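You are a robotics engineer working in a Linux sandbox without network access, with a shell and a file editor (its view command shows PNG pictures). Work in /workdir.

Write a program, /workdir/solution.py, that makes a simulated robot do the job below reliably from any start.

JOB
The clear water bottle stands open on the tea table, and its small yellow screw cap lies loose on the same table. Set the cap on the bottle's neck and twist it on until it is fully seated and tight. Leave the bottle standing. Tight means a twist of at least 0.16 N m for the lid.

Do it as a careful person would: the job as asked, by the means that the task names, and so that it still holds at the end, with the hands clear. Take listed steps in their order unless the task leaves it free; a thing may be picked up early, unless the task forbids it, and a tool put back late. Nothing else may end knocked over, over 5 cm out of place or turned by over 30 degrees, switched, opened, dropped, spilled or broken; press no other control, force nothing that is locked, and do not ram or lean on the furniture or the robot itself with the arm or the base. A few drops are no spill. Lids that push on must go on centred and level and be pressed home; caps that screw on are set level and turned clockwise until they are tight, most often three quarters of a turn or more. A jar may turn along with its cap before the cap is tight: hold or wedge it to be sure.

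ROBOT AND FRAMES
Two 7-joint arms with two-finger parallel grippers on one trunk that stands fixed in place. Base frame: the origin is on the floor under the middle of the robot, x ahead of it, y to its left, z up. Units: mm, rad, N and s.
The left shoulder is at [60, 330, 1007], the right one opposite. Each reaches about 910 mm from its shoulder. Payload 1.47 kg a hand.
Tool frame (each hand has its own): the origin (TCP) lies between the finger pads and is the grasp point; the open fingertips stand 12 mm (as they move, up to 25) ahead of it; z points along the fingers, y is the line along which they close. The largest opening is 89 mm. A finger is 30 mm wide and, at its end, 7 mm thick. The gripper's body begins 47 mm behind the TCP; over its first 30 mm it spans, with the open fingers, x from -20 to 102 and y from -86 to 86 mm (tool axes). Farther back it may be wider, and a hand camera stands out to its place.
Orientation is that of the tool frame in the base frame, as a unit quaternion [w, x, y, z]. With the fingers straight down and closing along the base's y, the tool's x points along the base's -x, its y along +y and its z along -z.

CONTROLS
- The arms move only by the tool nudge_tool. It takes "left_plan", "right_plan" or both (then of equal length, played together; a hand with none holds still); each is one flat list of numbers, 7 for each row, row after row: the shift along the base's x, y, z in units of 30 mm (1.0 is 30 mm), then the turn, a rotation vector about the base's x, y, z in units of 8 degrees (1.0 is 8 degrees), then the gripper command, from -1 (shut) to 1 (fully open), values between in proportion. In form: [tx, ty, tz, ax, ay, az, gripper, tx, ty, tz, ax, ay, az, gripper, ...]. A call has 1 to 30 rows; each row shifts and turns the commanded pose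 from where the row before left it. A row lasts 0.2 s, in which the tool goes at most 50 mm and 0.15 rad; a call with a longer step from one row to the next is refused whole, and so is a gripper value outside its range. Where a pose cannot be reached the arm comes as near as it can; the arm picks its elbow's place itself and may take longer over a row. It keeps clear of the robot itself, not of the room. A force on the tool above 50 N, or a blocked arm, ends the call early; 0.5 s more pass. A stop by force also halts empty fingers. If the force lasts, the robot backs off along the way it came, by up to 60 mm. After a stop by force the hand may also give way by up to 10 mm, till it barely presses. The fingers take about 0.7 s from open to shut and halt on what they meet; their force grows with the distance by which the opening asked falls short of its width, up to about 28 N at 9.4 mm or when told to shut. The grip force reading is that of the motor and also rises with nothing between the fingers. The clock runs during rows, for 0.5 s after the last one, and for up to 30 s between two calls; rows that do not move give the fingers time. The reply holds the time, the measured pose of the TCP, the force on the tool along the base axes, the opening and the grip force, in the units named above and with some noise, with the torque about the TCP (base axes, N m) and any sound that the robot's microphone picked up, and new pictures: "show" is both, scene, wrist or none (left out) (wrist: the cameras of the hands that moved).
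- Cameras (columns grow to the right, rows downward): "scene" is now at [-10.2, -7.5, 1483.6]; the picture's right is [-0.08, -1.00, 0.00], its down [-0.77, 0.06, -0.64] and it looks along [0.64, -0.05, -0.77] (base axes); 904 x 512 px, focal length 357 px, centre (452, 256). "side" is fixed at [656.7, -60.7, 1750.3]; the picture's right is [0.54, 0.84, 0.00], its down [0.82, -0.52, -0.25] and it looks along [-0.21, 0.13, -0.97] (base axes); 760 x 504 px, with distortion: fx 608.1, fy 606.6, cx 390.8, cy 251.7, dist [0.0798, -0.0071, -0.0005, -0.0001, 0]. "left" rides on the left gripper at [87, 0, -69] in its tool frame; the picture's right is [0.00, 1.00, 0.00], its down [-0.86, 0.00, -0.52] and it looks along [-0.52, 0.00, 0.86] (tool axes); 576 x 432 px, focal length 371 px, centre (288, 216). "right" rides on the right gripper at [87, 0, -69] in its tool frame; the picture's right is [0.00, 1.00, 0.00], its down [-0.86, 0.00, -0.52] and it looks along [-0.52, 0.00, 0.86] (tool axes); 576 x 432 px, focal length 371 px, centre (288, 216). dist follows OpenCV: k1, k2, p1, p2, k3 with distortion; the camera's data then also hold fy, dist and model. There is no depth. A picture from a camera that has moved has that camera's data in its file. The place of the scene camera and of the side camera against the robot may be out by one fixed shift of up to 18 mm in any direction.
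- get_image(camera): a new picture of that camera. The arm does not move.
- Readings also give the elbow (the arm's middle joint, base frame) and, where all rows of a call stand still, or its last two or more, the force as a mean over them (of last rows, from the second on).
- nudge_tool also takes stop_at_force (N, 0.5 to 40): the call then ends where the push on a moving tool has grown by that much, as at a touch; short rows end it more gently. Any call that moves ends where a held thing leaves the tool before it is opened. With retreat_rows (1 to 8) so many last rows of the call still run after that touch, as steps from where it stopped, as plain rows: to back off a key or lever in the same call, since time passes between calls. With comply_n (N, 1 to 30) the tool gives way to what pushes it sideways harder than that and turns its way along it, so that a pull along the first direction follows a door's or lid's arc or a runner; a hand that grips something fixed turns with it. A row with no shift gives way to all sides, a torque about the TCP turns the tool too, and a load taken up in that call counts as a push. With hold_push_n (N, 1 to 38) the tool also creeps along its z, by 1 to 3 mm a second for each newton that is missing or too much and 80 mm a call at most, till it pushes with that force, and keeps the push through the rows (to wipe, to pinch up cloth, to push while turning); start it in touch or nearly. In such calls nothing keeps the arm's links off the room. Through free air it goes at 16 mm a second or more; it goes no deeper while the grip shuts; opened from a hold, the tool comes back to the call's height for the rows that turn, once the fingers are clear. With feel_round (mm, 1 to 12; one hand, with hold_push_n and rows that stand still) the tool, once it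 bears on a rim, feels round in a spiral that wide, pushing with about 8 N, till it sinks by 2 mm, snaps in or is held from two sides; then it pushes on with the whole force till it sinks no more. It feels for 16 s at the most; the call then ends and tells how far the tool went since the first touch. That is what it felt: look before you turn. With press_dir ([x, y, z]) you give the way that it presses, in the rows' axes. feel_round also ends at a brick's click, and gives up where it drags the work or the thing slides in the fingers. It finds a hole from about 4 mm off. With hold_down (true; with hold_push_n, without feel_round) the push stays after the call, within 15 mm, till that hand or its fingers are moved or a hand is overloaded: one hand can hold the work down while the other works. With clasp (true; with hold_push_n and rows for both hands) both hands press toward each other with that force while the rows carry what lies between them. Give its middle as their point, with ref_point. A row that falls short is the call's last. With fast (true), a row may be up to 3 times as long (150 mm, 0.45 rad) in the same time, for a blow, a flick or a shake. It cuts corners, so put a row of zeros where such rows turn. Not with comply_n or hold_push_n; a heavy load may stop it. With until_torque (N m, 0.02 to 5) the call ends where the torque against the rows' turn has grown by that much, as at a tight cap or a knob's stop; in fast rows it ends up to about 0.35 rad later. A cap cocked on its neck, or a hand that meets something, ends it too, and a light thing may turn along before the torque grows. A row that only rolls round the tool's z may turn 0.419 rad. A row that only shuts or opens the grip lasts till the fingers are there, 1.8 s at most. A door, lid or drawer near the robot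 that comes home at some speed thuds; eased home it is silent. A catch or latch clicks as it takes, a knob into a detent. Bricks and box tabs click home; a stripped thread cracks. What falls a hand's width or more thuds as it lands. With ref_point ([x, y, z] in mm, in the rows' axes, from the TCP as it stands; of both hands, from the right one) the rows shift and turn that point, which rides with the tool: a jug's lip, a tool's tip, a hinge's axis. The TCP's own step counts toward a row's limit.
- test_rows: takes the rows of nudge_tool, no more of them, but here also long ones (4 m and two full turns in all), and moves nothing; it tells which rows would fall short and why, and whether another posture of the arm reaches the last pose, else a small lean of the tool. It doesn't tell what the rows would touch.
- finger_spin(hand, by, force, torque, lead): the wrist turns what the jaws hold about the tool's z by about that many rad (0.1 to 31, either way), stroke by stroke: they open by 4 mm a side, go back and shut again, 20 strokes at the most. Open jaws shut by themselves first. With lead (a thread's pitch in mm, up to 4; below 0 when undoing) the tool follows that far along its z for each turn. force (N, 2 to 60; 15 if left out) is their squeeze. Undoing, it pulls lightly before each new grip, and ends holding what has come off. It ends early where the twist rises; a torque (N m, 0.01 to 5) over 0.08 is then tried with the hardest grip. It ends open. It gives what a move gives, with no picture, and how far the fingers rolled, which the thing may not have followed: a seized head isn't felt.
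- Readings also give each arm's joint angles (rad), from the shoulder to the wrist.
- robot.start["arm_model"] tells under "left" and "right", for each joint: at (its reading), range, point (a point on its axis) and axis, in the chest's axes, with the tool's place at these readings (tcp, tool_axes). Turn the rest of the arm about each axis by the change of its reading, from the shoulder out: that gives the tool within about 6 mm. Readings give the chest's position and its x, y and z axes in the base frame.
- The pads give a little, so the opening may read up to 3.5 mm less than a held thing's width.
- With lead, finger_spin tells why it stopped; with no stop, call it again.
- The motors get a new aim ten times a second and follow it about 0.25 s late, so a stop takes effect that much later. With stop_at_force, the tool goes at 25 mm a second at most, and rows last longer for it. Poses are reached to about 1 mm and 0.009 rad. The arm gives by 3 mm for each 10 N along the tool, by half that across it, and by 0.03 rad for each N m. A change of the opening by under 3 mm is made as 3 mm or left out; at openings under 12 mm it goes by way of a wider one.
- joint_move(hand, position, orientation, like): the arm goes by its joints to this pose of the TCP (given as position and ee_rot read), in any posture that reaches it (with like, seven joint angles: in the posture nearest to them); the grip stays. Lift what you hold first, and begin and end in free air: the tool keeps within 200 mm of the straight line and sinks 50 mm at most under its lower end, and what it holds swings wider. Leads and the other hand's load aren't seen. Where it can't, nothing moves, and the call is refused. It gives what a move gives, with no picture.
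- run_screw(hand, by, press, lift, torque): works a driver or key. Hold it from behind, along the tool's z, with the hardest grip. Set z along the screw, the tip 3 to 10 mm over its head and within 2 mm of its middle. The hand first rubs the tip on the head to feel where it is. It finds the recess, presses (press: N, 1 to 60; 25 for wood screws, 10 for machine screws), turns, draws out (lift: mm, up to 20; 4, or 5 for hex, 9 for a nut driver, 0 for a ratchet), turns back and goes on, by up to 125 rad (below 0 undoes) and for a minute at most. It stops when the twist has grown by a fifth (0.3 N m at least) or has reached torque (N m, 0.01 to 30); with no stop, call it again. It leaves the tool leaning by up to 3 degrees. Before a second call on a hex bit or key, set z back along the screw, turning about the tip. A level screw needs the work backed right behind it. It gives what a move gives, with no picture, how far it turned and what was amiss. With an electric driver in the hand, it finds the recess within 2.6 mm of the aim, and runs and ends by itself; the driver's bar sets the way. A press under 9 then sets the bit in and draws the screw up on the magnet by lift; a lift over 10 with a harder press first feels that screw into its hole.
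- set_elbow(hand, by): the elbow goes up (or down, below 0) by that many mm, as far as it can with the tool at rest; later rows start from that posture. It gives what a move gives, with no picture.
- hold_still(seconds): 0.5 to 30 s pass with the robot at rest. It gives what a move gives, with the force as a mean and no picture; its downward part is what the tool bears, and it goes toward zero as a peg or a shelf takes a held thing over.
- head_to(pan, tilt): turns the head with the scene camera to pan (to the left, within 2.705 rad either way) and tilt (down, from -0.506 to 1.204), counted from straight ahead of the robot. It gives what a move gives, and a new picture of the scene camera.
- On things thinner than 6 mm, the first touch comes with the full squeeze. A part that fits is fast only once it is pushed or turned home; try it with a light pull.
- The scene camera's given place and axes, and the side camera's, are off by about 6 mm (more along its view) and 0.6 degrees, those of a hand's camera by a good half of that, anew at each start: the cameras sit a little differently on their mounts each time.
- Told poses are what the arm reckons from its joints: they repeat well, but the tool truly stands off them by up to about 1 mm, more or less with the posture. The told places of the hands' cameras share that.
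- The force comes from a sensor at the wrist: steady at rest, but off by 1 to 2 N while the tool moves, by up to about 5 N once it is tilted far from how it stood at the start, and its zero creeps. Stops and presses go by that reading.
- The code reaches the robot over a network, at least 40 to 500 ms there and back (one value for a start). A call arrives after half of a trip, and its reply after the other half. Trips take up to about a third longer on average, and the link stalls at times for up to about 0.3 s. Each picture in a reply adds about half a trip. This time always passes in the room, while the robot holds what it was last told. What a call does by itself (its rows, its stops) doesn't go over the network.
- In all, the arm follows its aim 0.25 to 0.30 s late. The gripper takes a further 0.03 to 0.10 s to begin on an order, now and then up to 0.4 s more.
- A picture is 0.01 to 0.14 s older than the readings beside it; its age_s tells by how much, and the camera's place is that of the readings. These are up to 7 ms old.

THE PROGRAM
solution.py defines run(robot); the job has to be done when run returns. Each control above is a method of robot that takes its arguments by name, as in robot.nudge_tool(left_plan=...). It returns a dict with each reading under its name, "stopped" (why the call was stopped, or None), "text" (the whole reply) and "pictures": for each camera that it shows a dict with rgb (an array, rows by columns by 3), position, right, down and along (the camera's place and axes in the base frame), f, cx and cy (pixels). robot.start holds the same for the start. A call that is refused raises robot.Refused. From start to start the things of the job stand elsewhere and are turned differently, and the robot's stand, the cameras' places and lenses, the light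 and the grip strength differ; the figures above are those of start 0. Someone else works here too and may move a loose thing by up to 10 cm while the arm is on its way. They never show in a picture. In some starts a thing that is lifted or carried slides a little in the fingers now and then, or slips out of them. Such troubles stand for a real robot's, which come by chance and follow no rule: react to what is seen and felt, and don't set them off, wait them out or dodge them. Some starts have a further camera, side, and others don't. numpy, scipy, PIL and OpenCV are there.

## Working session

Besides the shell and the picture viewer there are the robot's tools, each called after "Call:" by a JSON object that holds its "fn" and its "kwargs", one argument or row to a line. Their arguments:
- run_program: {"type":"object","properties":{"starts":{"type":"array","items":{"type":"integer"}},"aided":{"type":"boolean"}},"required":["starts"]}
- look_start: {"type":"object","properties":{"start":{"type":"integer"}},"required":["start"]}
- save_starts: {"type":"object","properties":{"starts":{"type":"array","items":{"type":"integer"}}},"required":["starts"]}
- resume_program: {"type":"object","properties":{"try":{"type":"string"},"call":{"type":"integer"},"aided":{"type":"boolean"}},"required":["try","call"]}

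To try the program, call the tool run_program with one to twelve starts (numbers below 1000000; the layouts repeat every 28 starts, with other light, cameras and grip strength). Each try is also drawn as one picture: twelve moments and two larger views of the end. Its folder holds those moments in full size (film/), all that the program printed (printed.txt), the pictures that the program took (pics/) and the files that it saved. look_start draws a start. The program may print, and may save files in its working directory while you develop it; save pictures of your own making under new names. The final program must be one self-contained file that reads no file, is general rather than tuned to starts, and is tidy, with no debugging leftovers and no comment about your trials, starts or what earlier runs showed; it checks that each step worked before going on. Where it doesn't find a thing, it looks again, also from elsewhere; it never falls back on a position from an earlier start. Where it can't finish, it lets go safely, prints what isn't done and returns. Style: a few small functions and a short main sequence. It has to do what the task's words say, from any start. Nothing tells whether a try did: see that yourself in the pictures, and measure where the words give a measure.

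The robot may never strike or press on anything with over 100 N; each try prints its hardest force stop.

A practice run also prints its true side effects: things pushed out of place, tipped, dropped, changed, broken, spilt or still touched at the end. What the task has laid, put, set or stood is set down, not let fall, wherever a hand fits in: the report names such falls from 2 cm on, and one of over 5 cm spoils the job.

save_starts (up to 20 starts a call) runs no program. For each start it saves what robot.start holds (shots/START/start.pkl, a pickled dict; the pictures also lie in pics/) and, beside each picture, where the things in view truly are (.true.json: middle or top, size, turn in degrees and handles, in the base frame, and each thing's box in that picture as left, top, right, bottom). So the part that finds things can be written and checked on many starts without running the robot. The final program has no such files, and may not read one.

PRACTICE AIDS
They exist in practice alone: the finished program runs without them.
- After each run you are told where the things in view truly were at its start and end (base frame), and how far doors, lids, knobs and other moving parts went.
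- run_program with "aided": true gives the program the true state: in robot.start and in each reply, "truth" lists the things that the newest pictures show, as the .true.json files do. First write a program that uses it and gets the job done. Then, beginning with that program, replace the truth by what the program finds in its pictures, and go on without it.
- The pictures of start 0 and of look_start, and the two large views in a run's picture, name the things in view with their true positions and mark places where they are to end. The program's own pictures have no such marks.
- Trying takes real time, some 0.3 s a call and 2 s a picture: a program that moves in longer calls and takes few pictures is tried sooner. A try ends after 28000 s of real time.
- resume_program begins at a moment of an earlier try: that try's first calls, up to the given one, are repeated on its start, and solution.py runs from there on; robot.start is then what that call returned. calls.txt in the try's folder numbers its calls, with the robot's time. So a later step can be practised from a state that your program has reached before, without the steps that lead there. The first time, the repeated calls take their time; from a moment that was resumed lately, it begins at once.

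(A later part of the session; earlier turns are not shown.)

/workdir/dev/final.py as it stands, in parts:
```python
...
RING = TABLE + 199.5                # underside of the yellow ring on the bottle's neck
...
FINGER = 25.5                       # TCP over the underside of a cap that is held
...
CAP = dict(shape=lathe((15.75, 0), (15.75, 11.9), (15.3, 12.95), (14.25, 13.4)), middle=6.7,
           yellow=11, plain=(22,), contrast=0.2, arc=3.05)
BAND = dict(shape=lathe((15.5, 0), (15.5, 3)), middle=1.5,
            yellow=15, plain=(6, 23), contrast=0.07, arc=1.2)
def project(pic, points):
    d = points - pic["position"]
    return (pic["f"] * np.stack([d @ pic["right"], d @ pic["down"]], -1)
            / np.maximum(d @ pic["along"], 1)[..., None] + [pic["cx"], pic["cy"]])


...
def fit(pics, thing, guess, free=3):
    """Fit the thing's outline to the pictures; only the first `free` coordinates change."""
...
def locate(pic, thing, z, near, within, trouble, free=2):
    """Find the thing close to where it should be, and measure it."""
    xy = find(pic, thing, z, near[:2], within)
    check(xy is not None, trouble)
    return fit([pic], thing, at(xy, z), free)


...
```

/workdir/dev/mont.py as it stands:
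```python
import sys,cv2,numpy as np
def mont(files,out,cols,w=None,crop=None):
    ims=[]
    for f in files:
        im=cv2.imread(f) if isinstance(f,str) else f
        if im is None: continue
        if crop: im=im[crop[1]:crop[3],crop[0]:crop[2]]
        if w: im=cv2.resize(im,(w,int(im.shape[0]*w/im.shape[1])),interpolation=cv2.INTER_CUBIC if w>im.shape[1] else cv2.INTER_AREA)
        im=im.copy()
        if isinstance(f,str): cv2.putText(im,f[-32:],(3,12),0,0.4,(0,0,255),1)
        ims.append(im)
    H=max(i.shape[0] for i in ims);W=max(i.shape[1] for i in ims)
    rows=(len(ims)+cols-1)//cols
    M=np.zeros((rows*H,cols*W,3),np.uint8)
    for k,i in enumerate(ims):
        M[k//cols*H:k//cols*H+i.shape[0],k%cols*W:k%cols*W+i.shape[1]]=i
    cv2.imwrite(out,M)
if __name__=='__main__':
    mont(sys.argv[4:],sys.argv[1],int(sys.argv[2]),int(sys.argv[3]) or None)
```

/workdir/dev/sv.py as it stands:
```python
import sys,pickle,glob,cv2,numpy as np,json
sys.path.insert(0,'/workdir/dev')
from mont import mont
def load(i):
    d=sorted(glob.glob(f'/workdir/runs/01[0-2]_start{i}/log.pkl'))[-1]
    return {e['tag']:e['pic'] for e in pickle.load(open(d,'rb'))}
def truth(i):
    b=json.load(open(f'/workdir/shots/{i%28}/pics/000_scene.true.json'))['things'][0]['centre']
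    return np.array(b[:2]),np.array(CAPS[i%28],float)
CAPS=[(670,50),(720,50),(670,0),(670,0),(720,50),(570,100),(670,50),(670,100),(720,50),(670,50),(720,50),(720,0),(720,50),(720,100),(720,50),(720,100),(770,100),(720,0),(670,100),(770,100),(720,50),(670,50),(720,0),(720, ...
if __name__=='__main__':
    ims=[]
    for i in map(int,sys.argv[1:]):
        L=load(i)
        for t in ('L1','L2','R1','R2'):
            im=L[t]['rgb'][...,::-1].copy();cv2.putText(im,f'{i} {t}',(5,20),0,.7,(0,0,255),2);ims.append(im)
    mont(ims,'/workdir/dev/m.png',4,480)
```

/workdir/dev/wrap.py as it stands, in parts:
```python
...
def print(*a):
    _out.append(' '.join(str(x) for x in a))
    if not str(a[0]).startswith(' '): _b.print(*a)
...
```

```bash
cd /workdir; for s in 30 33 40 44 45 47 53 55 38 42; do echo "== $s"; grep -E "^   (aim|try)|look<set_cap" runs/014_start$s/dev.txt | sed 's/look<set_cap//' | awk '/try/{last=$0;n++;next} {if(last)print "   ",n,last;last="";print} END{print "   ",n,last}' | cut -c1-130 | sed -n '2,3p;$p'; done; for s in 35 51; do tail -24 runs/014_start$s/dev.txt | grep '^\[' | tail -5 | cut -c1-330; done
```

```text
== 30
[39] pic10 left  [('wat', 619, 154, 906, 0, 90), ('lid', 618, 154, 1055, 1, 0)]
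   aim [ 614.45  151.89 1025.22] neck [616.86 155.55 996.48] held [  2.41   3.66 -28.74]
    16    try [2.59 0.92 6.62]
== 33
[40] pic10 left  [('wat', 534, 242, 906, 0, 26), ('lid', 530, 242, 1054, 0, -1)]
   aim [ 533.31  240.6  1026.27] neck [ 531.71  241.   1002.51] held [ -1.6    0.4  -23.77]
    16    try [2.8  1.08 6.39]
== 40
[42] pic10 left  [('wat', 682, 200, 906, 0, 124), ('lid', 683, 198, 1054, 0, 0)]
   aim [ 676.89  198.4  1028.02] neck [682.07 198.6  997.88] held [  5.17   0.2  -30.13]
    21    try [ 1.6  -1.45 12.88]
== 44
[42] pic10 left  [('wat', 708, 245, 906, 0, 95), ('lid', 708, 243, 1054, 0, -3)]
   aim [ 704.76  244.23 1026.01] neck [709.31 245.36 995.08] held [  4.56   1.13 -30.93]
    9    try [1.82 0.99 8.37]
== 45
[42] pic10 left  [('wat', 687, 148, 906, 0, 113), ('lid', 689, 146, 1053, 1, -4)]
   aim [ 681.42  146.35 1028.44] neck [ 685.39  144.84 1000.09] held [  3.97  -1.51 -28.34]
    21    try [ 1.53 -1.05 12.52]
== 47
[43] pic10 left  [('wat', 698, 242, 906, 0, 84), ('lid', 699, 242, 1053, 1, 0)]
   aim [ 695.59  242.44 1028.53] neck [ 697.76  241.27 1002.  ] held [  2.17  -1.18 -26.52]
    21    try [ 1.82 -1.8  12.99]
== 53
[40] pic10 left  [('wat', 633, 197, 906, 0, -119), ('lid', 630, 202, 1057, 0, 0)]
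   aim [ 634.52  198.05 1026.81] neck [ 632.34  200.77 1003.03] held [ -2.18   2.72 -23.78]
    16    try [2.54 0.61 6.25]
== 55
[43] pic10 left  [('wat', 683, 152, 906, 0, 113), ('lid', 684, 150, 1052, 1, -1)]
   aim [ 676.91  150.41 1028.83] neck [683.48 152.77 995.78] held [  6.57   2.36 -33.05]
    21    try [ 1.34 -1.87 12.83]
== 38
[41] pic10 left  [('wat', 683, 199, 906, 0, -83), ('lid', 681, 199, 1052, 0, 0)]
   aim [ 682.21  197.73 1027.74] neck [683.88 200.8  998.71] held [  1.67   3.07 -29.02]
    16    try [1.83 0.38 7.06]
== 42
[41] pic10 left  [('wat', 670, 200, 906, 0, 126), ('lid', 669, 200, 1055, 0, 0)]
   aim [ 662.11  197.55 1026.89] neck [ 664.35  198.29 1000.8 ] held [  2.24   0.74 -26.08]
    21    try [ 1.24 -1.49 12.64]
[31] t=60 l touch_down<pick_cap p=[665.2, 99.8, 823.0] F=[-0.2, -0.2, 0.9] Tz=0.0 w=49.9 q=[0.6, 0.8, -0.3, 1.4, 0.3, 1.0, -2.7] stopped in row 8 (left hand): the force on the tool changed by as much as was asked; the commanded pose now lies on the row's line, as far along as the tool got 
[32] t=61 l go<rise<pick_cap p=[664.0, 100.7, 824.7] F=[-0.3, 0.4, 0.0] Tz=0.01 w=49.9 q=[0.6, 0.8, -0.3, 1.4, 0.3, 1.0, -2.7]  
[33] t=63 l grip<pick_cap p=[664.6, 99.6, 825.1] F=[-0.1, 0.0, 0.9] Tz=0.0 w=31.7 q=[0.6, 0.8, -0.3, 1.4, 0.3, 1.0, -2.7]  
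[34] pic8 left look<pick_cap [('wat', 626, 253, 906, 0, -114), ('lid', 670, 101, 807, 0, 0)]
[35] t=64 l go<pick_cap p=[663.8, 100.9, 879.2] F=[0.0, -0.1, 0.4] Tz=0.0 w=0.0 q=[0.6, 0.7, -0.3, 1.3, 0.2, 1.2, -2.6] stopped in row 3 (left hand): the held thing left the tool; the commanded pose is now the measured one 
[35] t=66 l go<rise<pick_cap p=[718.5, 51.6, 826.9] F=[-0.2, -0.2, -0.3] Tz=-0.01 w=49.9 q=[0.4, 1.0, -0.0, 1.0, -0.1, 1.1, -2.4]  
[36] t=67 l grip<pick_cap p=[718.7, 51.6, 827.4] F=[-0.4, -0.1, -0.1] Tz=0.0 w=31.7 q=[0.4, 1.0, -0.0, 1.0, -0.1, 1.0, -2.4]  
[37] pic8 left look<pick_cap [('wat', 679, 205, 906, 0, 26), ('lid', 720, 52, 807, 0, 0)]
[38] t=69 l go<pick_cap p=[719.8, 51.9, 879.7] F=[0.2, 0.1, 0.0] Tz=-0.01 w=31.7 q=[0.4, 0.9, -0.0, 0.9, -0.1, 1.2, -2.5]  
[39] t=70 l go<set_cap p=[706.1, 96.3, 982.2] F=[0.0, 0.0, -0.7] Tz=0.0 w=0.0 q=[0.4, 0.7, -0.0, 1.0, -0.1, 1.3, -2.5] stopped in row 4 (left hand): the held thing left the tool; the commanded pose is now the measured one 
```

```bash
cd /workdir && cat > dev/t6.py <<'EOF'
import sys;sys.path.insert(0,'/workdir/dev')
from sv import *
from final import *
ims=[]
for s in sys.argv[2:]:
    L=pickle.load(open(f'/workdir/runs/{sys.argv[1]}_start{s}/log.pkl','rb'))
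    k=[i for i,e in enumerate(L) if 'set_cap' in e['tag']];a,b=L[k[0]],L[k[1]]
    pos=np.array(b['state']['left_position']);bt=np.array([t[1:3] for t in b['truth'] if t[0]=='wat'][0],float)
    neck=fit([a['pic'],b['pic']],BAND,locate(b['pic'],BAND,RING,bt,15,''))
    held=locate(b['pic'],CAP,pos[2]-FINGER,pos,15,'',free=3)
    im=cv2.resize(b['pic']['rgb'][...,::-1],None,fx=3,fy=3,interpolation=cv2.INTER_CUBIC)
    for th,c in((BAND,neck),(CAP,held)):
        h=cv2.convexHull(((project(b['pic'],th['shape']+c)+.5)*3-.5).astype('f'))[:,0]
        for p in h[::2]:cv2.circle(im,tuple(np.round(p).astype(int)),1,(255,0,0),-1)
    ims.append(im[500:1296,620:1110])
mont(ims,'/workdir/dev/m.png',4)
EOF
python3 dev/t6.py 014 40 45 47 42
```

```text
Traceback (most recent call last):
  File "/workdir/dev/t6.py", line 8, in <module>
    pos=np.array(b['state']['left_position']);bt=np.array([t[1:3] for t in b['truth'] if t[0]=='wat'][0],float)
                 ~~~~~~~~~~^^^^^^^^^^^^^^^^^
KeyError: 'left_position'
```

View /workdir/dev/m.png

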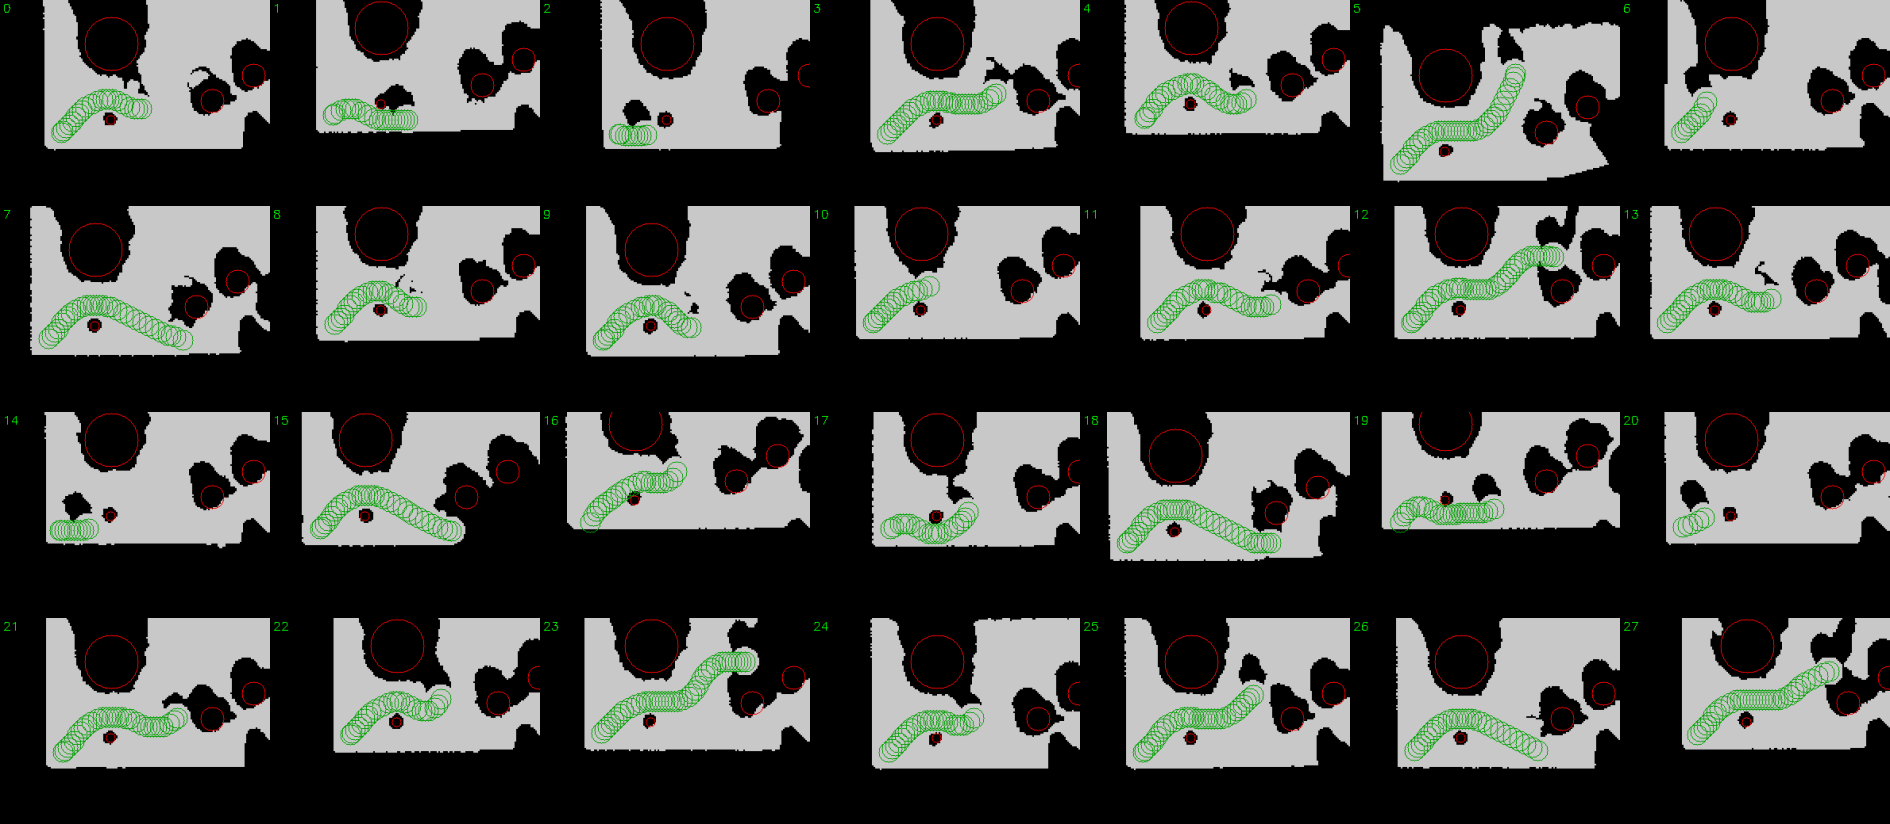

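```bash
cd /workdir && cat dev/final.py
```

```text
"""Screw the loose yellow cap onto the open water bottle.

The right hand stands the bottle where the left hand can work on it from above
and holds it; the left hand sets the cap on the neck and twists it tight.
Lengths are in mm and angles in rad, in the base frame.
"""
import re

import cv2
import numpy as np
from scipy import ndimage, optimize, sparse
from scipy.spatial.transform import Rotation

TABLE = 800.0                       # height of the table top
RING = TABLE + 199.5                # underside of the yellow ring on the bottle's neck
RIM, SUNK, SEATED = 13.5, 7.1, 4.9  # cap's underside over RING: on the rim, on the thread, home
FINGER = 25.5                       # TCP over the underside of a cap that is held
TORQUE = 0.25                       # N m
SHOULDER = {"left": np.array([60.0, 330.0]), "right": np.array([60.0, -330.0])}
NEAR_SIDE, FAR_SIDE = 0.25, 3.25    # left hand's headings, with its camera before or behind it
CARRY, HOLD = (TABLE + 132, 0.44), (TABLE + 72, 0.12)  # right hand's grips: height, pitch
CELL = 5.0
GRID = np.stack(np.mgrid[400:1050:CELL, -450:400:CELL], -1)


class Trouble(Exception):
    """A step did not work."""


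def check(ok, trouble):
    if not ok:
        raise Trouble(trouble)


def length(v):
    return np.linalg.norm(v, axis=-1)


def at(xy, z):
    """The points xy at height z."""
    xy = np.asarray(xy, float)[..., :2]
    return np.concatenate([xy, np.full(xy.shape[:-1] + (1,), z)], -1)


# ---------------------------------------------------------------- moving

def downward(heading, lean=0.0):
    """Fingers down, their tips leaning by `lean` along the heading."""
    return Rotation.from_euler("ZY", [heading, np.pi - lean])


def forward(heading, pitch):
    """Fingers along the heading, dipping by `pitch`, with the camera on top."""
    return Rotation.from_euler("ZYZ", [heading, np.pi / 2 + pitch, np.pi])


def beside(bottle, grip, back=0.0, up=0.0):
    """The right hand's pose for a grip on the bottle, or so far short of it."""
    way = (bottle - SHOULDER["right"]) / length(bottle - SHOULDER["right"])
    return at(bottle - back * way, grip[0] + up), forward(np.arctan2(way[1], way[0]), grip[1])


REST = {"left": ([400, 150, 1220], downward(NEAR_SIDE)),
        "right": ([470, -170, 1180], forward(0.26, 0.3))}


class Hand:
    def __init__(self, robot, side):
        self.robot, self.side, self.reply = robot, side, robot.start
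        self.jaws = 1.0

    def read(self, name):
        return np.array(self.reply[f"{self.side}_{name}"], float)

    @property
    def place(self):
        return self.read("position")

    @property
    def turn(self):
        return Rotation.from_quat(np.roll(self.read("ee_rot"), -1))

    def rows(self, poses, step):
        rows, place, turn = [], self.place, self.turn
        for to_place, to_turn in poses:
            shift, spin = to_place - place, (to_turn * turn.inv()).as_rotvec()
            n = int(max(length(shift) / step, length(spin) / 0.13)) + 1
            rows += n * [*(shift / n / 30), *(np.degrees(spin) / n / 8), self.jaws]
            place, turn = np.array(to_place, float), to_turn
        return [float(v) for v in rows]

    def send(self, rows, **options):
        for i in range(0, len(rows), 210):
            self.reply = self.robot.nudge_tool(**{f"{self.side}_plan": rows[i:i + 210]}, **options)
            if self.reply["stopped"]:
                break
        return self.reply["stopped"]

    def go(self, *poses, step=40.0):
        """Move through the poses (place, turn) by `step` mm a row."""
        stopped = self.send(self.rows(poses, step))
        check(not stopped, f"the {self.side} hand was stopped: {stopped}")

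    def reaches(self, *poses):
        reply = self.robot.test_rows(**{f"{self.side}_plan": self.rows(poses, 100.0)[:210]})
        return "every row is in reach" in reply["text"]

    def touch_down(self, depth, step, force=3.0):
        """Go down by `depth` at most, till something bears the hand."""
        rows = self.rows([(self.place - [0, 0, depth], self.turn)], step)
        stopped = self.send(rows, stop_at_force=force)
        check(not stopped or "force" in stopped, f"the {self.side} hand was stopped: {stopped}")

    def rise(self, by, step=10.0):
        self.go((self.place + [0, 0, by], self.turn), step=step)

    def grip(self, opening):
        """Set the jaws and return the opening that they come to."""
        self.jaws = float(np.clip(opening / 44.5 - 1, -1, 1))
        self.send(3 * ([0.0] * 6 + [self.jaws]))
        return self.read("gripper_width")

    def look(self):
        return self.robot.get_image(camera=self.side)["pictures"][self.side]


# ---------------------------------------------------------------- seeing

def lathe(*profile):
    a = np.linspace(0, 2 * np.pi, 90, endpoint=False)
    return np.vstack([at(r * np.c_[np.cos(a), np.sin(a)], z) for r, z in profile])


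# A yellow thing: its shape, its middle's height, the radii that are yellow and those that
# are not, the contrast that it must show, and how far round its near side its outline is used.
CAP = dict(shape=lathe((15.75, 0), (15.75, 11.9), (15.3, 12.95), (14.25, 13.4)), middle=6.7,
           yellow=11, plain=(22,), contrast=0.2, arc=3.05)
BAND = dict(shape=lathe((15.5, 0), (15.5, 3)), middle=1.5,
            yellow=15, plain=(6, 23), contrast=0.07, arc=1.2)


def project(pic, points):
    d = points - pic["position"]
    return (pic["f"] * np.stack([d @ pic["right"], d @ pic["down"]], -1)
            / np.maximum(d @ pic["along"], 1)[..., None] + [pic["cx"], pic["cy"]])


def sample(image, pixels, order=1):
    return ndimage.map_coordinates(image, [pixels[..., 1], pixels[..., 0]], order=order)


def yellowness(pic):
    r, g, b = cv2.split(cv2.GaussianBlur(pic["rgb"].astype(np.float32), (0, 0), 0.6))
    return (np.minimum(r, 1.25 * g) - b) / (r + 25) * (g < 1.1 * r)


def find(pic, thing, z, near=(730, -50), within=380):
    """Where the thing is if its underside is at height z, or None."""
    xy = np.stack(np.mgrid[-within - 24:within + 24:2.0, -within - 24:within + 24:2.0], -1) + near
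    flat = sample(yellowness(pic), project(pic, at(xy, z + thing["middle"])))
    dx, dy = np.mgrid[-26:27:2, -26:27:2]

    def mean(angle, radius):
        patch = (abs(np.hypot(dx, dy) - radius) <= 2) & (np.cos(np.arctan2(dy, dx) - angle) > 0.92)
        return cv2.filter2D(flat, -1, patch / patch.sum())

    sectors = [mean(a, thing["yellow"]) - np.max([mean(a, r) for r in thing["plain"]], 0)
               for a in np.arange(8) * np.pi / 4]
    score = np.sort(sectors, 0)[1:6].mean(0) * (length(xy - near) < within)
    if score.max() < thing["contrast"]:
        return None
    best = xy.reshape(-1, 2)[score.argmax()]
    return xy[(score > 0.9 * score.max()) & (length(xy - best) < 12)].mean(0)


def fit(pics, thing, guess, free=3):
    """Fit the thing's outline to the pictures; only the first `free` coordinates change."""
    centre = np.array(guess, float)
    for span in (3.5, 2.0, 1.2):
        edges = []
        for pic in pics:
            down = project(pic, centre - [0, 0, 10]) - project(pic, centre)
            a = np.arctan2(down[1], down[0]) + np.linspace(-1, 1, 41) * thing["arc"]
            out = np.c_[np.cos(a), np.sin(a)]
            pixels = project(pic, thing["shape"] + centre)
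            rim = pixels[(pixels @ out.T).argmax(0)]
            t = np.linspace(-span, span, 61) * pic["f"] / length(centre - pic["position"])
            across = sample(yellowness(pic), rim[:, None] + t[:, None] * out[:, None])
            fall = np.maximum(-np.gradient(across, axis=1), 1e-6) ** 4
            edges.append((pic, out, (rim * out).sum(1) + fall @ t / fall.sum(1)))

        def misfit(v):
            points = thing["shape"] + np.r_[v, centre[free:]]
            return np.hstack([(project(p, points) @ out.T).max(0) - seen for p, out, seen in edges])

        centre[:free] = optimize.least_squares(misfit, centre[:free], loss="cauchy", f_scale=0.5).x
    return centre


def locate(pic, thing, z, near, within, trouble, free=2):
    """Find the thing close to where it should be, and measure it."""
    xy = find(pic, thing, z, near[:2], within)
    check(xy is not None, trouble)
    return fit([pic], thing, at(xy, z), free)


def bare_table(pic, cap):
    """The cells of GRID that the picture shows as part of the smooth surface round the cap."""
    light = np.log(cv2.GaussianBlur(pic["rgb"].astype(np.float32), (0, 0), 1.2) + 20)
    slope = np.hypot(cv2.Sobel(light, -1, 1, 0), cv2.Sobel(light, -1, 0, 1)).max(-1) / 8
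    smooth = ndimage.binary_opening((slope < 0.013) & (pic["rgb"][..., 1] > 70), iterations=4)
    parts = ndimage.grey_dilation(ndimage.label(smooth)[0], size=5)
    parts = sample(parts, project(pic, at(GRID, TABLE)), order=0)
    votes = np.bincount(parts[length(GRID - cap) < 90], minlength=2)
    return (parts == 1 + votes[1:].argmax()) & votes[1:].any()


def survey(left, right):
    """Look over the table: the bottle, the cap (None if it is on the neck) and the bare cells."""
    views = [(right, ([640, -170, 1200], forward(0.26, 0.87))), (right, REST["right"]),
             (left, ([550, 150, 1180], downward(NEAR_SIDE))), (left, REST["left"]),
             (right, ([560, -60, 1180], forward(0.6, 0.5))),
             (right, ([520, -300, 1180], forward(-0.1, 0.3)))]
    pics, bottle, cap = [], None, None
    for hand, pose in views:
        hand.go(pose)
        pic = hand.look()
        pics.append(pic)
        if len(pics) > 4:
            hand.go(REST[hand.side])
        if (seen := find(pic, BAND, RING)) is not None:
            bottle = seen
        if (seen := find(pic, CAP, TABLE)) is not None:
            cap = seen
        if len(pics) >= 4 and bottle is not None and cap is not None:
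            bare = np.any([bare_table(p, cap) for p in pics], 0)
            return bottle, cap, bare | (length(GRID - bottle) < 45)
    raise Trouble("the bottle or the cap is not to be seen")


# ---------------------------------------------------------------- planning

def in_reach(xy):
    """Whether both hands can work on a bottle that stands at xy."""
    return (length(xy - SHOULDER["left"]) < 649) & (length(xy - SHOULDER["right"]) < 860)


def clear_of(xy, cap):
    """Whether a bottle at xy leaves room for the left arm to fetch the cap."""
    way = (SHOULDER["left"] - cap) / length(SHOULDER["left"] - cap)
    under_arm = cap + np.clip((xy - cap) @ way, 0, 300)[..., None] * way
    return (length(xy - cap) > 135) & (length(xy - under_arm) > 95)


def best_spot(bare, allowed, near):
    """The allowed place with most bare table round it, or None."""
    room = ndimage.distance_transform_edt(bare, sampling=CELL) * allowed
    score = np.minimum(room, 55) - 0.01 * length(GRID - near)
    return GRID.reshape(-1, 2)[score.argmax()] if room.flat[score.argmax()] > 15 else None


def route(bare, start, goal):
    """The way for the bottle that stays best over bare table."""
    disc = length(np.stack(np.mgrid[-9:10, -9:10], -1)) * CELL < 42
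    cost = (1 + 25 * ndimage.convolve(1.0 - bare, disc / disc.sum())
            + 25 * ndimage.gaussian_filter(1.0 - bare, 40 / CELL))
    cost = (cost + np.maximum(length(GRID - SHOULDER["right"]) - 875, 0)).ravel()
    steps = [(i, j) for i in range(3) for j in range(-2, 3) if np.gcd(i, j) == 1 and (i, j) > (0, 0)]
    offsets = [i * GRID.shape[1] + j for i, j in steps]
    graph = sparse.diags([np.hypot(*s) * (cost[k:] + cost[:-k]) for s, k in zip(steps, offsets)], offsets)
    first, last = (length(GRID - p).argmin() for p in (start, goal))
    towards = sparse.csgraph.dijkstra(graph.tocsr(), False, last, return_predecessors=True)[1]
    cells = [first]
    while cells[-1] != last:
        cells.append(towards[cells[-1]])
    return [*GRID.reshape(-1, 2)[cells[2:-1:2]], goal]


# ---------------------------------------------------------------- the job

def grip_bottle(right, bottle, grip):
    right.go(beside(bottle, grip), step=20)
    check(length(right.place[:2] - bottle) < 8, "the bottle is out of reach")
    right.grip(70)
    check(55 < right.grip(0) < 66, "the bottle was not gripped")


def release_bottle(right):
    right.grip(89)
    right.go((right.place - right.turn.apply([0, 0, 110]), right.turn), step=25)
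    right.go((right.place + [0, 0, 90], right.turn), REST["right"])


def move_bottle(right, bottle, goal, bare):
    """Carry the bottle to the goal, just above the table, and stand it there."""
    check(goal is not None, "there is no free place for the bottle")
    for back, up in ((130, 170), (95, 60)):
        right.go(beside(bottle, CARRY, back, up))
        bottle = locate(right.look(), BAND, RING, bottle, 25, "the bottle has moved")[:2]
    grip_bottle(right, bottle, CARRY)
    right.rise(20)
    right.go(*[beside(p, CARRY, up=20) for p in route(bare, bottle, goal)], step=30)
    check(right.read("gripper_width") > 55, "the bottle has slipped")
    right.touch_down(30, 3.0, force=5.0)
    release_bottle(right)
    return goal


def short_of(neck, cap):
    """A point beside the neck and above it, on the cap's side."""
    return at(neck + 70 * (cap - neck) / length(cap - neck), RING + 68)


def pick_cap(left, cap, bottle):
    """Take the cap from above, leaning no more than the arm's reach demands."""
    way = (cap - SHOULDER["left"]) / length(cap - SHOULDER["left"])
    entry = at(SHOULDER["left"] + min(590, length(cap - SHOULDER["left"])) * way, RING + 90)
    points = [entry, at(cap, TABLE + 80), at(cap, TABLE + 20)]
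    if in_reach(bottle):
        points += [short_of(bottle, cap), at(bottle, RING + 75)]
    leans = (downward(NEAR_SIDE, lean) for lean in np.arange(0, 0.53, 0.065))
    turn = next((t for t in leans if left.reaches(*[(p + at(8 * way, 0), t) for p in points])), None)
    check(turn is not None, "the cap is out of reach")
    ahead = turn.apply([0, 0, 10])[:2]
    left.grip(50)
    left.go((entry, turn))
    for height in (80, 48):
        left.go((at(cap - ahead, TABLE + height), turn))
        cap = locate(left.look(), CAP, TABLE, cap, 25, "the cap has moved")[:2]
    left.go((at(cap - ahead, TABLE + 33), turn), step=8)
    left.touch_down(16, 2.0)
    check(left.place[2] < TABLE + 31.5, "the fingers did not get down round the cap")
    left.rise(2.8)
    check(28 < left.grip(0) < 35, "the cap was not gripped")
    left.look()
    left.go((at(cap, TABLE + 80), turn), step=20)
    return cap


def set_cap(left, bottle, cap):
    """Lower the cap over the neck, trying close by wherever it lands on the rim."""
    turn = left.turn
    left.go((short_of(bottle, cap), turn))
    first = left.look()
    neck = locate(first, BAND, RING, bottle, 25, "the bottle has moved")
    ring = [1.3 * np.array([np.cos(a), np.sin(a)]) for a in NEAR_SIDE + np.array([0, 3, 1, 4, 2, 5]) * np.pi / 3]
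    for spread in (1.0, 1.0, 1.9):
        left.go((at(neck, RING + 75), turn), step=20)
        pic = left.look()
        neck = fit([first, pic], BAND, locate(pic, BAND, RING, neck, 12, "the bottle has moved"))
        held = locate(pic, CAP, left.place[2] - FINGER, left.place, 15, "the cap has slipped", free=3)
        aim = left.place + neck - held
        print("   aim", aim.round(2), "neck", neck.round(2), "held", (held - left.place).round(2))
        for shift in [np.zeros(2)] + ring:
            left.go((aim + at(spread * shift, RIM + 3), turn), step=10)
            left.touch_down(14, 1.2)
            print("   try", (left.place - aim).round(2))
            if left.place[2] - aim[2] < (RIM + SUNK) / 2:
                left.grip(55)
                return neck
    raise Trouble("the cap does not go over the neck")


def neck_axis(left, neck, heading):
    """Roll the open left hand round the cap to the heading and measure the neck from there."""
    place = at(neck, RING + SUNK + FINGER)
    left.go((place, downward((NEAR_SIDE + FAR_SIDE) / 2)), (place, downward(heading)))
    return fit([left.look()], BAND, neck, free=2)


def screw_cap(left, right, neck):
    left.go((at(neck, RING + SUNK + FINGER), downward(NEAR_SIDE)), step=5)
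    near = fit([left.look()], BAND, neck, free=2)
    far = neck_axis(left, near, FAR_SIDE)
    axis = (near + far)[:2] / 2
    right.go(beside(axis, HOLD, 120, 15))
    grip_bottle(right, axis, HOLD)
    after = fit([left.look()], BAND, far, free=2)
    print("   axis", near.round(2), far.round(2), after.round(2))
    axis += (after - far)[:2]
    left.go((at(axis, RING + SUNK + FINGER), downward(FAR_SIDE)), step=5)
    left.reply = left.robot.finger_spin(hand="left", by=14, force=25, torque=TORQUE, lead=3)
    left.grip(55)
    neck_axis(left, at(axis, neck[2]), NEAR_SIDE)
    left.grip(89)
    left.go(REST["left"])
    release_bottle(right)


def run(robot):
    left, right = Hand(robot, "left"), Hand(robot, "right")
    right.go(([450, -220, 1200], downward(-1.44)), ([470, -170, 1190], forward(0.26, 1.05)))
    bottle, cap, bare = survey(left, right)
    if not (in_reach(bottle) and clear_of(bottle, cap)):
        goal = best_spot(bare, in_reach(GRID) & clear_of(GRID, cap), SHOULDER["left"])
        print("   bottle", bottle, "cap", cap, "goal", goal)
        bottle = move_bottle(right, bottle, goal, bare)
    cap = pick_cap(left, cap, bottle)
    neck = set_cap(left, bottle, cap)
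    screw_cap(left, right, neck)
```

```bash
cd /workdir && cat dev/wrap.py dev/mk.sh dev/t6.py dev/sv.py; cat dev/vis.py; ls runs | tail -30
```

```text
# ---- development wrapper
import pickle as _pk, traceback as _tb, sys as _sys, builtins as _b
_run = run
_out = []
def print(*a):
    _out.append(' '.join(str(x) for x in a))
    if not str(a[0]).startswith(' '): _b.print(*a)
class _Proxy:
    def __init__(s, r):
        s.r, s.start, s.Refused, s.log, s.n = r, r.start, r.Refused, [], 0
    def __getattr__(s, name):
        def f(**k):
            rep = getattr(s.r, name)(**k); s.n += 1
            fr = _sys._getframe(1); who = []
            while fr and fr.f_code.co_name != '_dev':
                who.append(fr.f_code.co_name); fr = fr.f_back
            who = '<'.join(w for w in who[:-1] if w not in ('send', '<genexpr>', '<listcomp>'))
            h = k.get('hand') or k.get('camera') or ('left' if 'left_plan' in k else 'right')
            tr = [(t['name'][:3], *[int(v) for v in t['centre']], t.get('tilt'), int(t.get('yaw') or 0)) for t in (rep.get('truth') or []) if t['name'] in ('lid', 'water bottle')]
            known = ('time_s', 'left_', 'right_', 'chest', 'head pan')
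            x = [l for l in rep['text'].split('\n') if not l.startswith(known) and 'allow a turn' not in l and l != rep['stopped']]
            if name == 'get_image':
                s.log.append(dict(tag=who, cam=h, pic=rep['pictures'][h], truth=tr, state={a: b for a, b in rep.items() if a not in ('pictures', 'text')}))
                _out.append(f"[{s.n}] pic{len(s.log)-1} {h} {who} {tr}")
            elif name == 'test_rows':
                _out.append(f"[{s.n}] test {rep['text'][:100]!r}")
            else:
                _out.append(f"[{s.n}] t={rep['time_s']:.0f} {h[0]} {who} p={rep[h+'_position']} F={rep[h+'_contact_force']} Tz={rep[h+'_ft_torque'][2]} w={rep[h+'_gripper_width']} q={[round(v,1) for v in rep[h+'_joint angles']]} {rep['stopped'] or ''} {' | '.join(x)[:300]}")
                if name == 'finger_spin': _out.append('   keys ' + str([(a, b) for a, b in rep.items() if not a.startswith(('left', 'right', 'chest', 'text', 'truth', 'head'))]))
            return rep
        return f
def _dev(robot):
    p = _Proxy(robot)
    try:
        _run(p)
    except Exception:
        _out.append(_tb.format_exc()); _b.print('EXC', _tb.format_exc().splitlines()[-1])
    finally:
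        _pk.dump(p.log, open('log.pkl', 'wb')); open('dev.txt', 'w').write('\n'.join(_out) + '\n')
run = _dev
cd /workdir && cat dev/final.py dev/wrap.py > solution.py
import sys;sys.path.insert(0,'/workdir/dev')
from sv import *
from final import *
ims=[]
for s in sys.argv[2:]:
    L=pickle.load(open(f'/workdir/runs/{sys.argv[1]}_start{s}/log.pkl','rb'))
    k=[i for i,e in enumerate(L) if 'set_cap' in e['tag']];a,b=L[k[0]],L[k[1]]
    pos=np.array(b['state']['left_position']);bt=np.array([t[1:3] for t in b['truth'] if t[0]=='wat'][0],float)
    neck=fit([a['pic'],b['pic']],BAND,locate(b['pic'],BAND,RING,bt,15,''))
    held=locate(b['pic'],CAP,pos[2]-FINGER,pos,15,'',free=3)
    im=cv2.resize(b['pic']['rgb'][...,::-1],None,fx=3,fy=3,interpolation=cv2.INTER_CUBIC)
    for th,c in((BAND,neck),(CAP,held)):
        h=cv2.convexHull(((project(b['pic'],th['shape']+c)+.5)*3-.5).astype('f'))[:,0]
        for p in h[::2]:cv2.circle(im,tuple(np.round(p).astype(int)),1,(255,0,0),-1)
    ims.append(im[500:1296,620:1110])
mont(ims,'/workdir/dev/m.png',4)
import sys,pickle,glob,cv2,numpy as np,json
sys.path.insert(0,'/workdir/dev')
from mont import mont
def load(i):
    d=sorted(glob.glob(f'/workdir/runs/01[0-2]_start{i}/log.pkl'))[-1]
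    return {e['tag']:e['pic'] for e in pickle.load(open(d,'rb'))}
def truth(i):
    b=json.load(open(f'/workdir/shots/{i%28}/pics/000_scene.true.json'))['things'][0]['centre']
    return np.array(b[:2]),np.array(CAPS[i%28],float)
CAPS=[(670,50),(720,50),(670,0),(670,0),(720,50),(570,100),(670,50),(670,100),(720,50),(670,50),(720,50),(720,0),(720,50),(720,100),(720,50),(720,100),(770,100),(720,0),(670,100),(770,100),(720,50),(670,50),(720,0),(720,50),(670,0),(670,50),(670,50),(720,0)]
if __name__=='__main__':
    ims=[]
    for i in map(int,sys.argv[1:]):
        L=load(i)
        for t in ('L1','L2','R1','R2'):
            im=L[t]['rgb'][...,::-1].copy();cv2.putText(im,f'{i} {t}',(5,20),0,.7,(0,0,255),2);ims.append(im)
    mont(ims,'/workdir/dev/m.png',4,480)
import numpy as np,cv2
from scipy.optimize import least_squares
from scipy.spatial.transform import Rotation as R
def project(p,P):
    d=np.asarray(P,float)-p['position'];w=d@p['along']
    return np.stack([p['cx']+p['f']*(d@p['right'])/w,p['cy']+p['f']*(d@p['down'])/w],-1)
def yel(rgb):
    r,g,b=cv2.split(cv2.GaussianBlur(rgb.astype('f'),(0,0),0.6))
    return (np.minimum(r,1.25*g)-b)/(r+25)*(g<1.1*r)
A=np.linspace(0,2*np.pi,90,endpoint=False)
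def lathe(prof):return np.array([[r*np.cos(a),r*np.sin(a),z] for r,z in prof for a in A])
def blobs(p,thr=0.5,up=3):
    y=cv2.resize(yel(p['rgb']),None,fx=up,fy=up,interpolation=cv2.INTER_LINEAR)
    cs,_=cv2.findContours((y>thr).astype('uint8'),cv2.RETR_EXTERNAL,cv2.CHAIN_APPROX_NONE)
    return [(c[:,0]+.5)/up-.5 for c in cs if cv2.contourArea(c)>8*up*up]
def nearest(p,P,thr=0.5):
    u=project(p,P);return min(blobs(p,thr),key=lambda c:np.linalg.norm(c.mean(0)-u)-0.3*np.ptp(c[:,0]))
def resid(p,c,pts,centre,span):
    d=project(p,centre-[0,0,10])-project(p,centre);a=np.arctan2(d[1],d[0])+np.radians(np.linspace(-span,span,25))
    n=np.array([np.cos(a),np.sin(a)])
    return (project(p,pts)@n).max(0)-(c@n).max(0)
010_start9
011_start13
011_start14
011_start15
011_start16
011_start17
011_start18
011_start19
011_start20
011_start21
011_start22
011_start23
011_start24
012_start0
012_start25
012_start26
012_start27
013_start29
014_start30
014_start33
014_start35
014_start38
014_start40
014_start42
014_start44
014_start45
014_start47
014_start51
014_start53
014_start55
```

```bash
cd /workdir && cat > dev/t6.py <<'E'
import sys;sys.path.insert(0,'/workdir/dev')
from sv import *
from final import *
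def tcp(p):
    y=np.array(p['right']);a=np.array(p['along']);d=np.array(p['down'])
    # tool axes from camera
    M=np.array([[0,1,0],[-0.857,0,-0.515],[-0.515,0,0.857]])
    Rm=np.array([y,d,a]).T@M
    return np.array(p['position'])-Rm@[87,0,-69],Rm
if __name__=='__main__':
  ims=[]
  for s in sys.argv[2:]:
    L=pickle.load(open(f'/workdir/runs/{sys.argv[1]}_start{s}/log.pkl','rb'))
    k=[i for i,e in enumerate(L) if 'set_cap' in e['tag']];a,b=L[k[0]],L[k[1]]
    pos,Rm=tcp(b['pic']);bt=np.array([t[1:3] for t in b['truth'] if t[0]=='wat'][0],float)
    neck=fit([a['pic'],b['pic']],BAND,locate(b['pic'],BAND,RING,bt,15,''))
    held=locate(b['pic'],CAP,pos[2]-FINGER,pos,15,'',free=3)
    print(s,'neck',neck.round(1),'true',bt,'held',(held-pos).round(1),'lean',np.degrees(np.arccos(-Rm[2,2])).round(1),b['truth'],pos.round(1))
    im=cv2.resize(b['pic']['rgb'][...,::-1],None,fx=3,fy=3,interpolation=cv2.INTER_CUBIC)
    for th,c in((BAND,neck),(CAP,held)):
        h=cv2.convexHull(((project(b['pic'],th['shape']+c)+.5)*3-.5).astype('f'))[:,0]
        for p in h[::2]:cv2.circle(im,tuple(np.round(p).astype(int)),1,(255,0,0),-1)
    ims.append(im[500:1296,620:1110])
  mont(ims,'/workdir/dev/m.png',4)
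E
python3 dev/t6.py 014 40 45 47 55 42 30 33 38; grep -h "aim" runs/014_start{40,45,47,55,42,30,33,38}/dev.txt | head -30
```

```text
40 neck [682.1 198.6 997.9] true [682. 200.] held [  5.    0.  -31.2] lean 7.6 [('wat', 682, 200, 906, 0, 124), ('lid', 683, 198, 1054, 0, 0)] [ 681.5  197.  1075.5]
45 neck [ 685.4  144.8 1000.1] true [687. 148.] held [  3.6  -2.2 -29.7] lean 11.3 [('wat', 687, 148, 906, 0, 113), ('lid', 689, 146, 1053, 1, -4)] [ 687.1  145.5 1075. ]
47 neck [ 697.8  241.3 1002. ] true [698. 242.] held [  1.4  -1.3 -27.5] lean 15.4 [('wat', 698, 242, 906, 0, 84), ('lid', 699, 242, 1053, 1, 0)] [ 701.   244.1 1075.4]
55 neck [683.5 152.8 995.8] true [683. 152.] held [  5.6   1.8 -33.7] lean 11.6 [('wat', 683, 152, 906, 0, 113), ('lid', 684, 150, 1052, 1, -1)] [ 682.   150.2 1074.2]
42 neck [ 664.3  198.3 1000.8] true [670. 200.] held [  1.7   0.5 -27.1] lean 7.6 [('wat', 670, 200, 906, 0, 126), ('lid', 669, 200, 1055, 0, 0)] [ 665.6  199.5 1075.3]
30 neck [616.9 155.6 996.5] true [619. 154.] held [  1.9   2.6 -29.6] lean 1.2 [('wat', 619, 154, 906, 0, 90), ('lid', 618, 154, 1055, 1, 0)] [ 616.4  154.1 1074.4]
33 neck [ 531.7  241.  1002.5] true [534. 242.] held [ -2.    0.7 -24.5] lean 1.0 [('wat', 534, 242, 906, 0, 26), ('lid', 530, 242, 1054, 0, -1)] [ 532.6  242.3 1074.8]
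38 neck [683.9 200.8 998.7] true [683. 199.] held [  1.6   2.5 -29.9] lean 7.7 [('wat', 683, 199, 906, 0, -83), ('lid', 681, 199, 1052, 0, 0)] [ 683.5  199.8 1074.6]
   aim [ 676.89  198.4  1028.02] neck [682.07 198.6  997.88] held [  5.17   0.2  -30.13]
   aim [ 677.33  199.04 1028.13] neck [682.29 198.82 997.52] held [  4.96  -0.22 -30.61]
   aim [ 676.9   199.35 1028.22] neck [682.15 198.8  997.57] held [  5.26  -0.55 -30.65]
   aim [ 681.42  146.35 1028.44] neck [ 685.39  144.84 1000.09] held [  3.97  -1.51 -28.34]
   aim [ 680.76  146.08 1029.56] neck [ 684.96  144.57 1000.48] held [  4.19  -1.51 -29.09]
   aim [ 683.47  147.75 1028.18] neck [ 684.72  144.36 1000.79] held [  1.24  -3.39 -27.39]
   aim [ 695.59  242.44 1028.53] neck [ 697.76  241.27 1002.  ] held [  2.17  -1.18 -26.52]
   aim [ 696.26  242.96 1029.61] neck [ 698.61  241.32 1002.96] held [  2.35  -1.64 -26.65]
   aim [ 697.48  243.2  1028.21] neck [ 699.1   241.92 1002.05] held [  1.63  -1.28 -26.16]
   aim [ 676.91  150.41 1028.83] neck [683.48 152.77 995.78] held [  6.57   2.36 -33.05]
   aim [ 678.93  151.64 1027.46] neck [683.59 153.1  995.32] held [  4.66   1.46 -32.14]
   aim [ 678.26  150.67 1027.67] neck [683.42 152.71 995.89] held [  5.17   2.03 -31.78]
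   aim [ 662.11  197.55 1026.89] neck [ 664.35  198.29 1000.8 ] held [  2.24   0.74 -26.08]
   aim [ 662.55  197.77 1024.78] neck [665.03 198.81 999.96] held [  2.48   1.05 -24.82]
   aim [ 662.46  197.39 1026.86] neck [ 664.77  198.47 1000.52] held [  2.31   1.09 -26.34]
   aim [ 614.45  151.89 1025.22] neck [616.86 155.55 996.48] held [  2.41   3.66 -28.74]
   aim [ 614.3   152.51 1025.82] neck [616.7  155.3  996.97] held [  2.4    2.79 -28.85]
   aim [ 614.31  152.28 1025.28] neck [616.95 155.37 996.79] held [  2.64   3.08 -28.48]
   aim [ 533.31  240.6  1026.27] neck [ 531.71  241.   1002.51] held [ -1.6    0.4  -23.77]
   aim [ 532.98  240.7  1026.21] neck [ 531.62  241.09 1002.36] held [ -1.36   0.38 -23.85]
   aim [ 532.9   240.62 1026.31] neck [ 531.61  241.07 1002.37] held [ -1.29   0.46 -23.94]
   aim [ 682.21  197.73 1027.74] neck [683.88 200.8  998.71] held [  1.67   3.07 -29.02]
   aim [ 682.74  199.1  1026.99] neck [684.09 201.2  998.11] held [  1.35   2.09 -28.88]
   aim [ 682.27  198.72 1027.44] neck [683.82 200.81 998.69] held [  1.55   2.09 -28.75]
```

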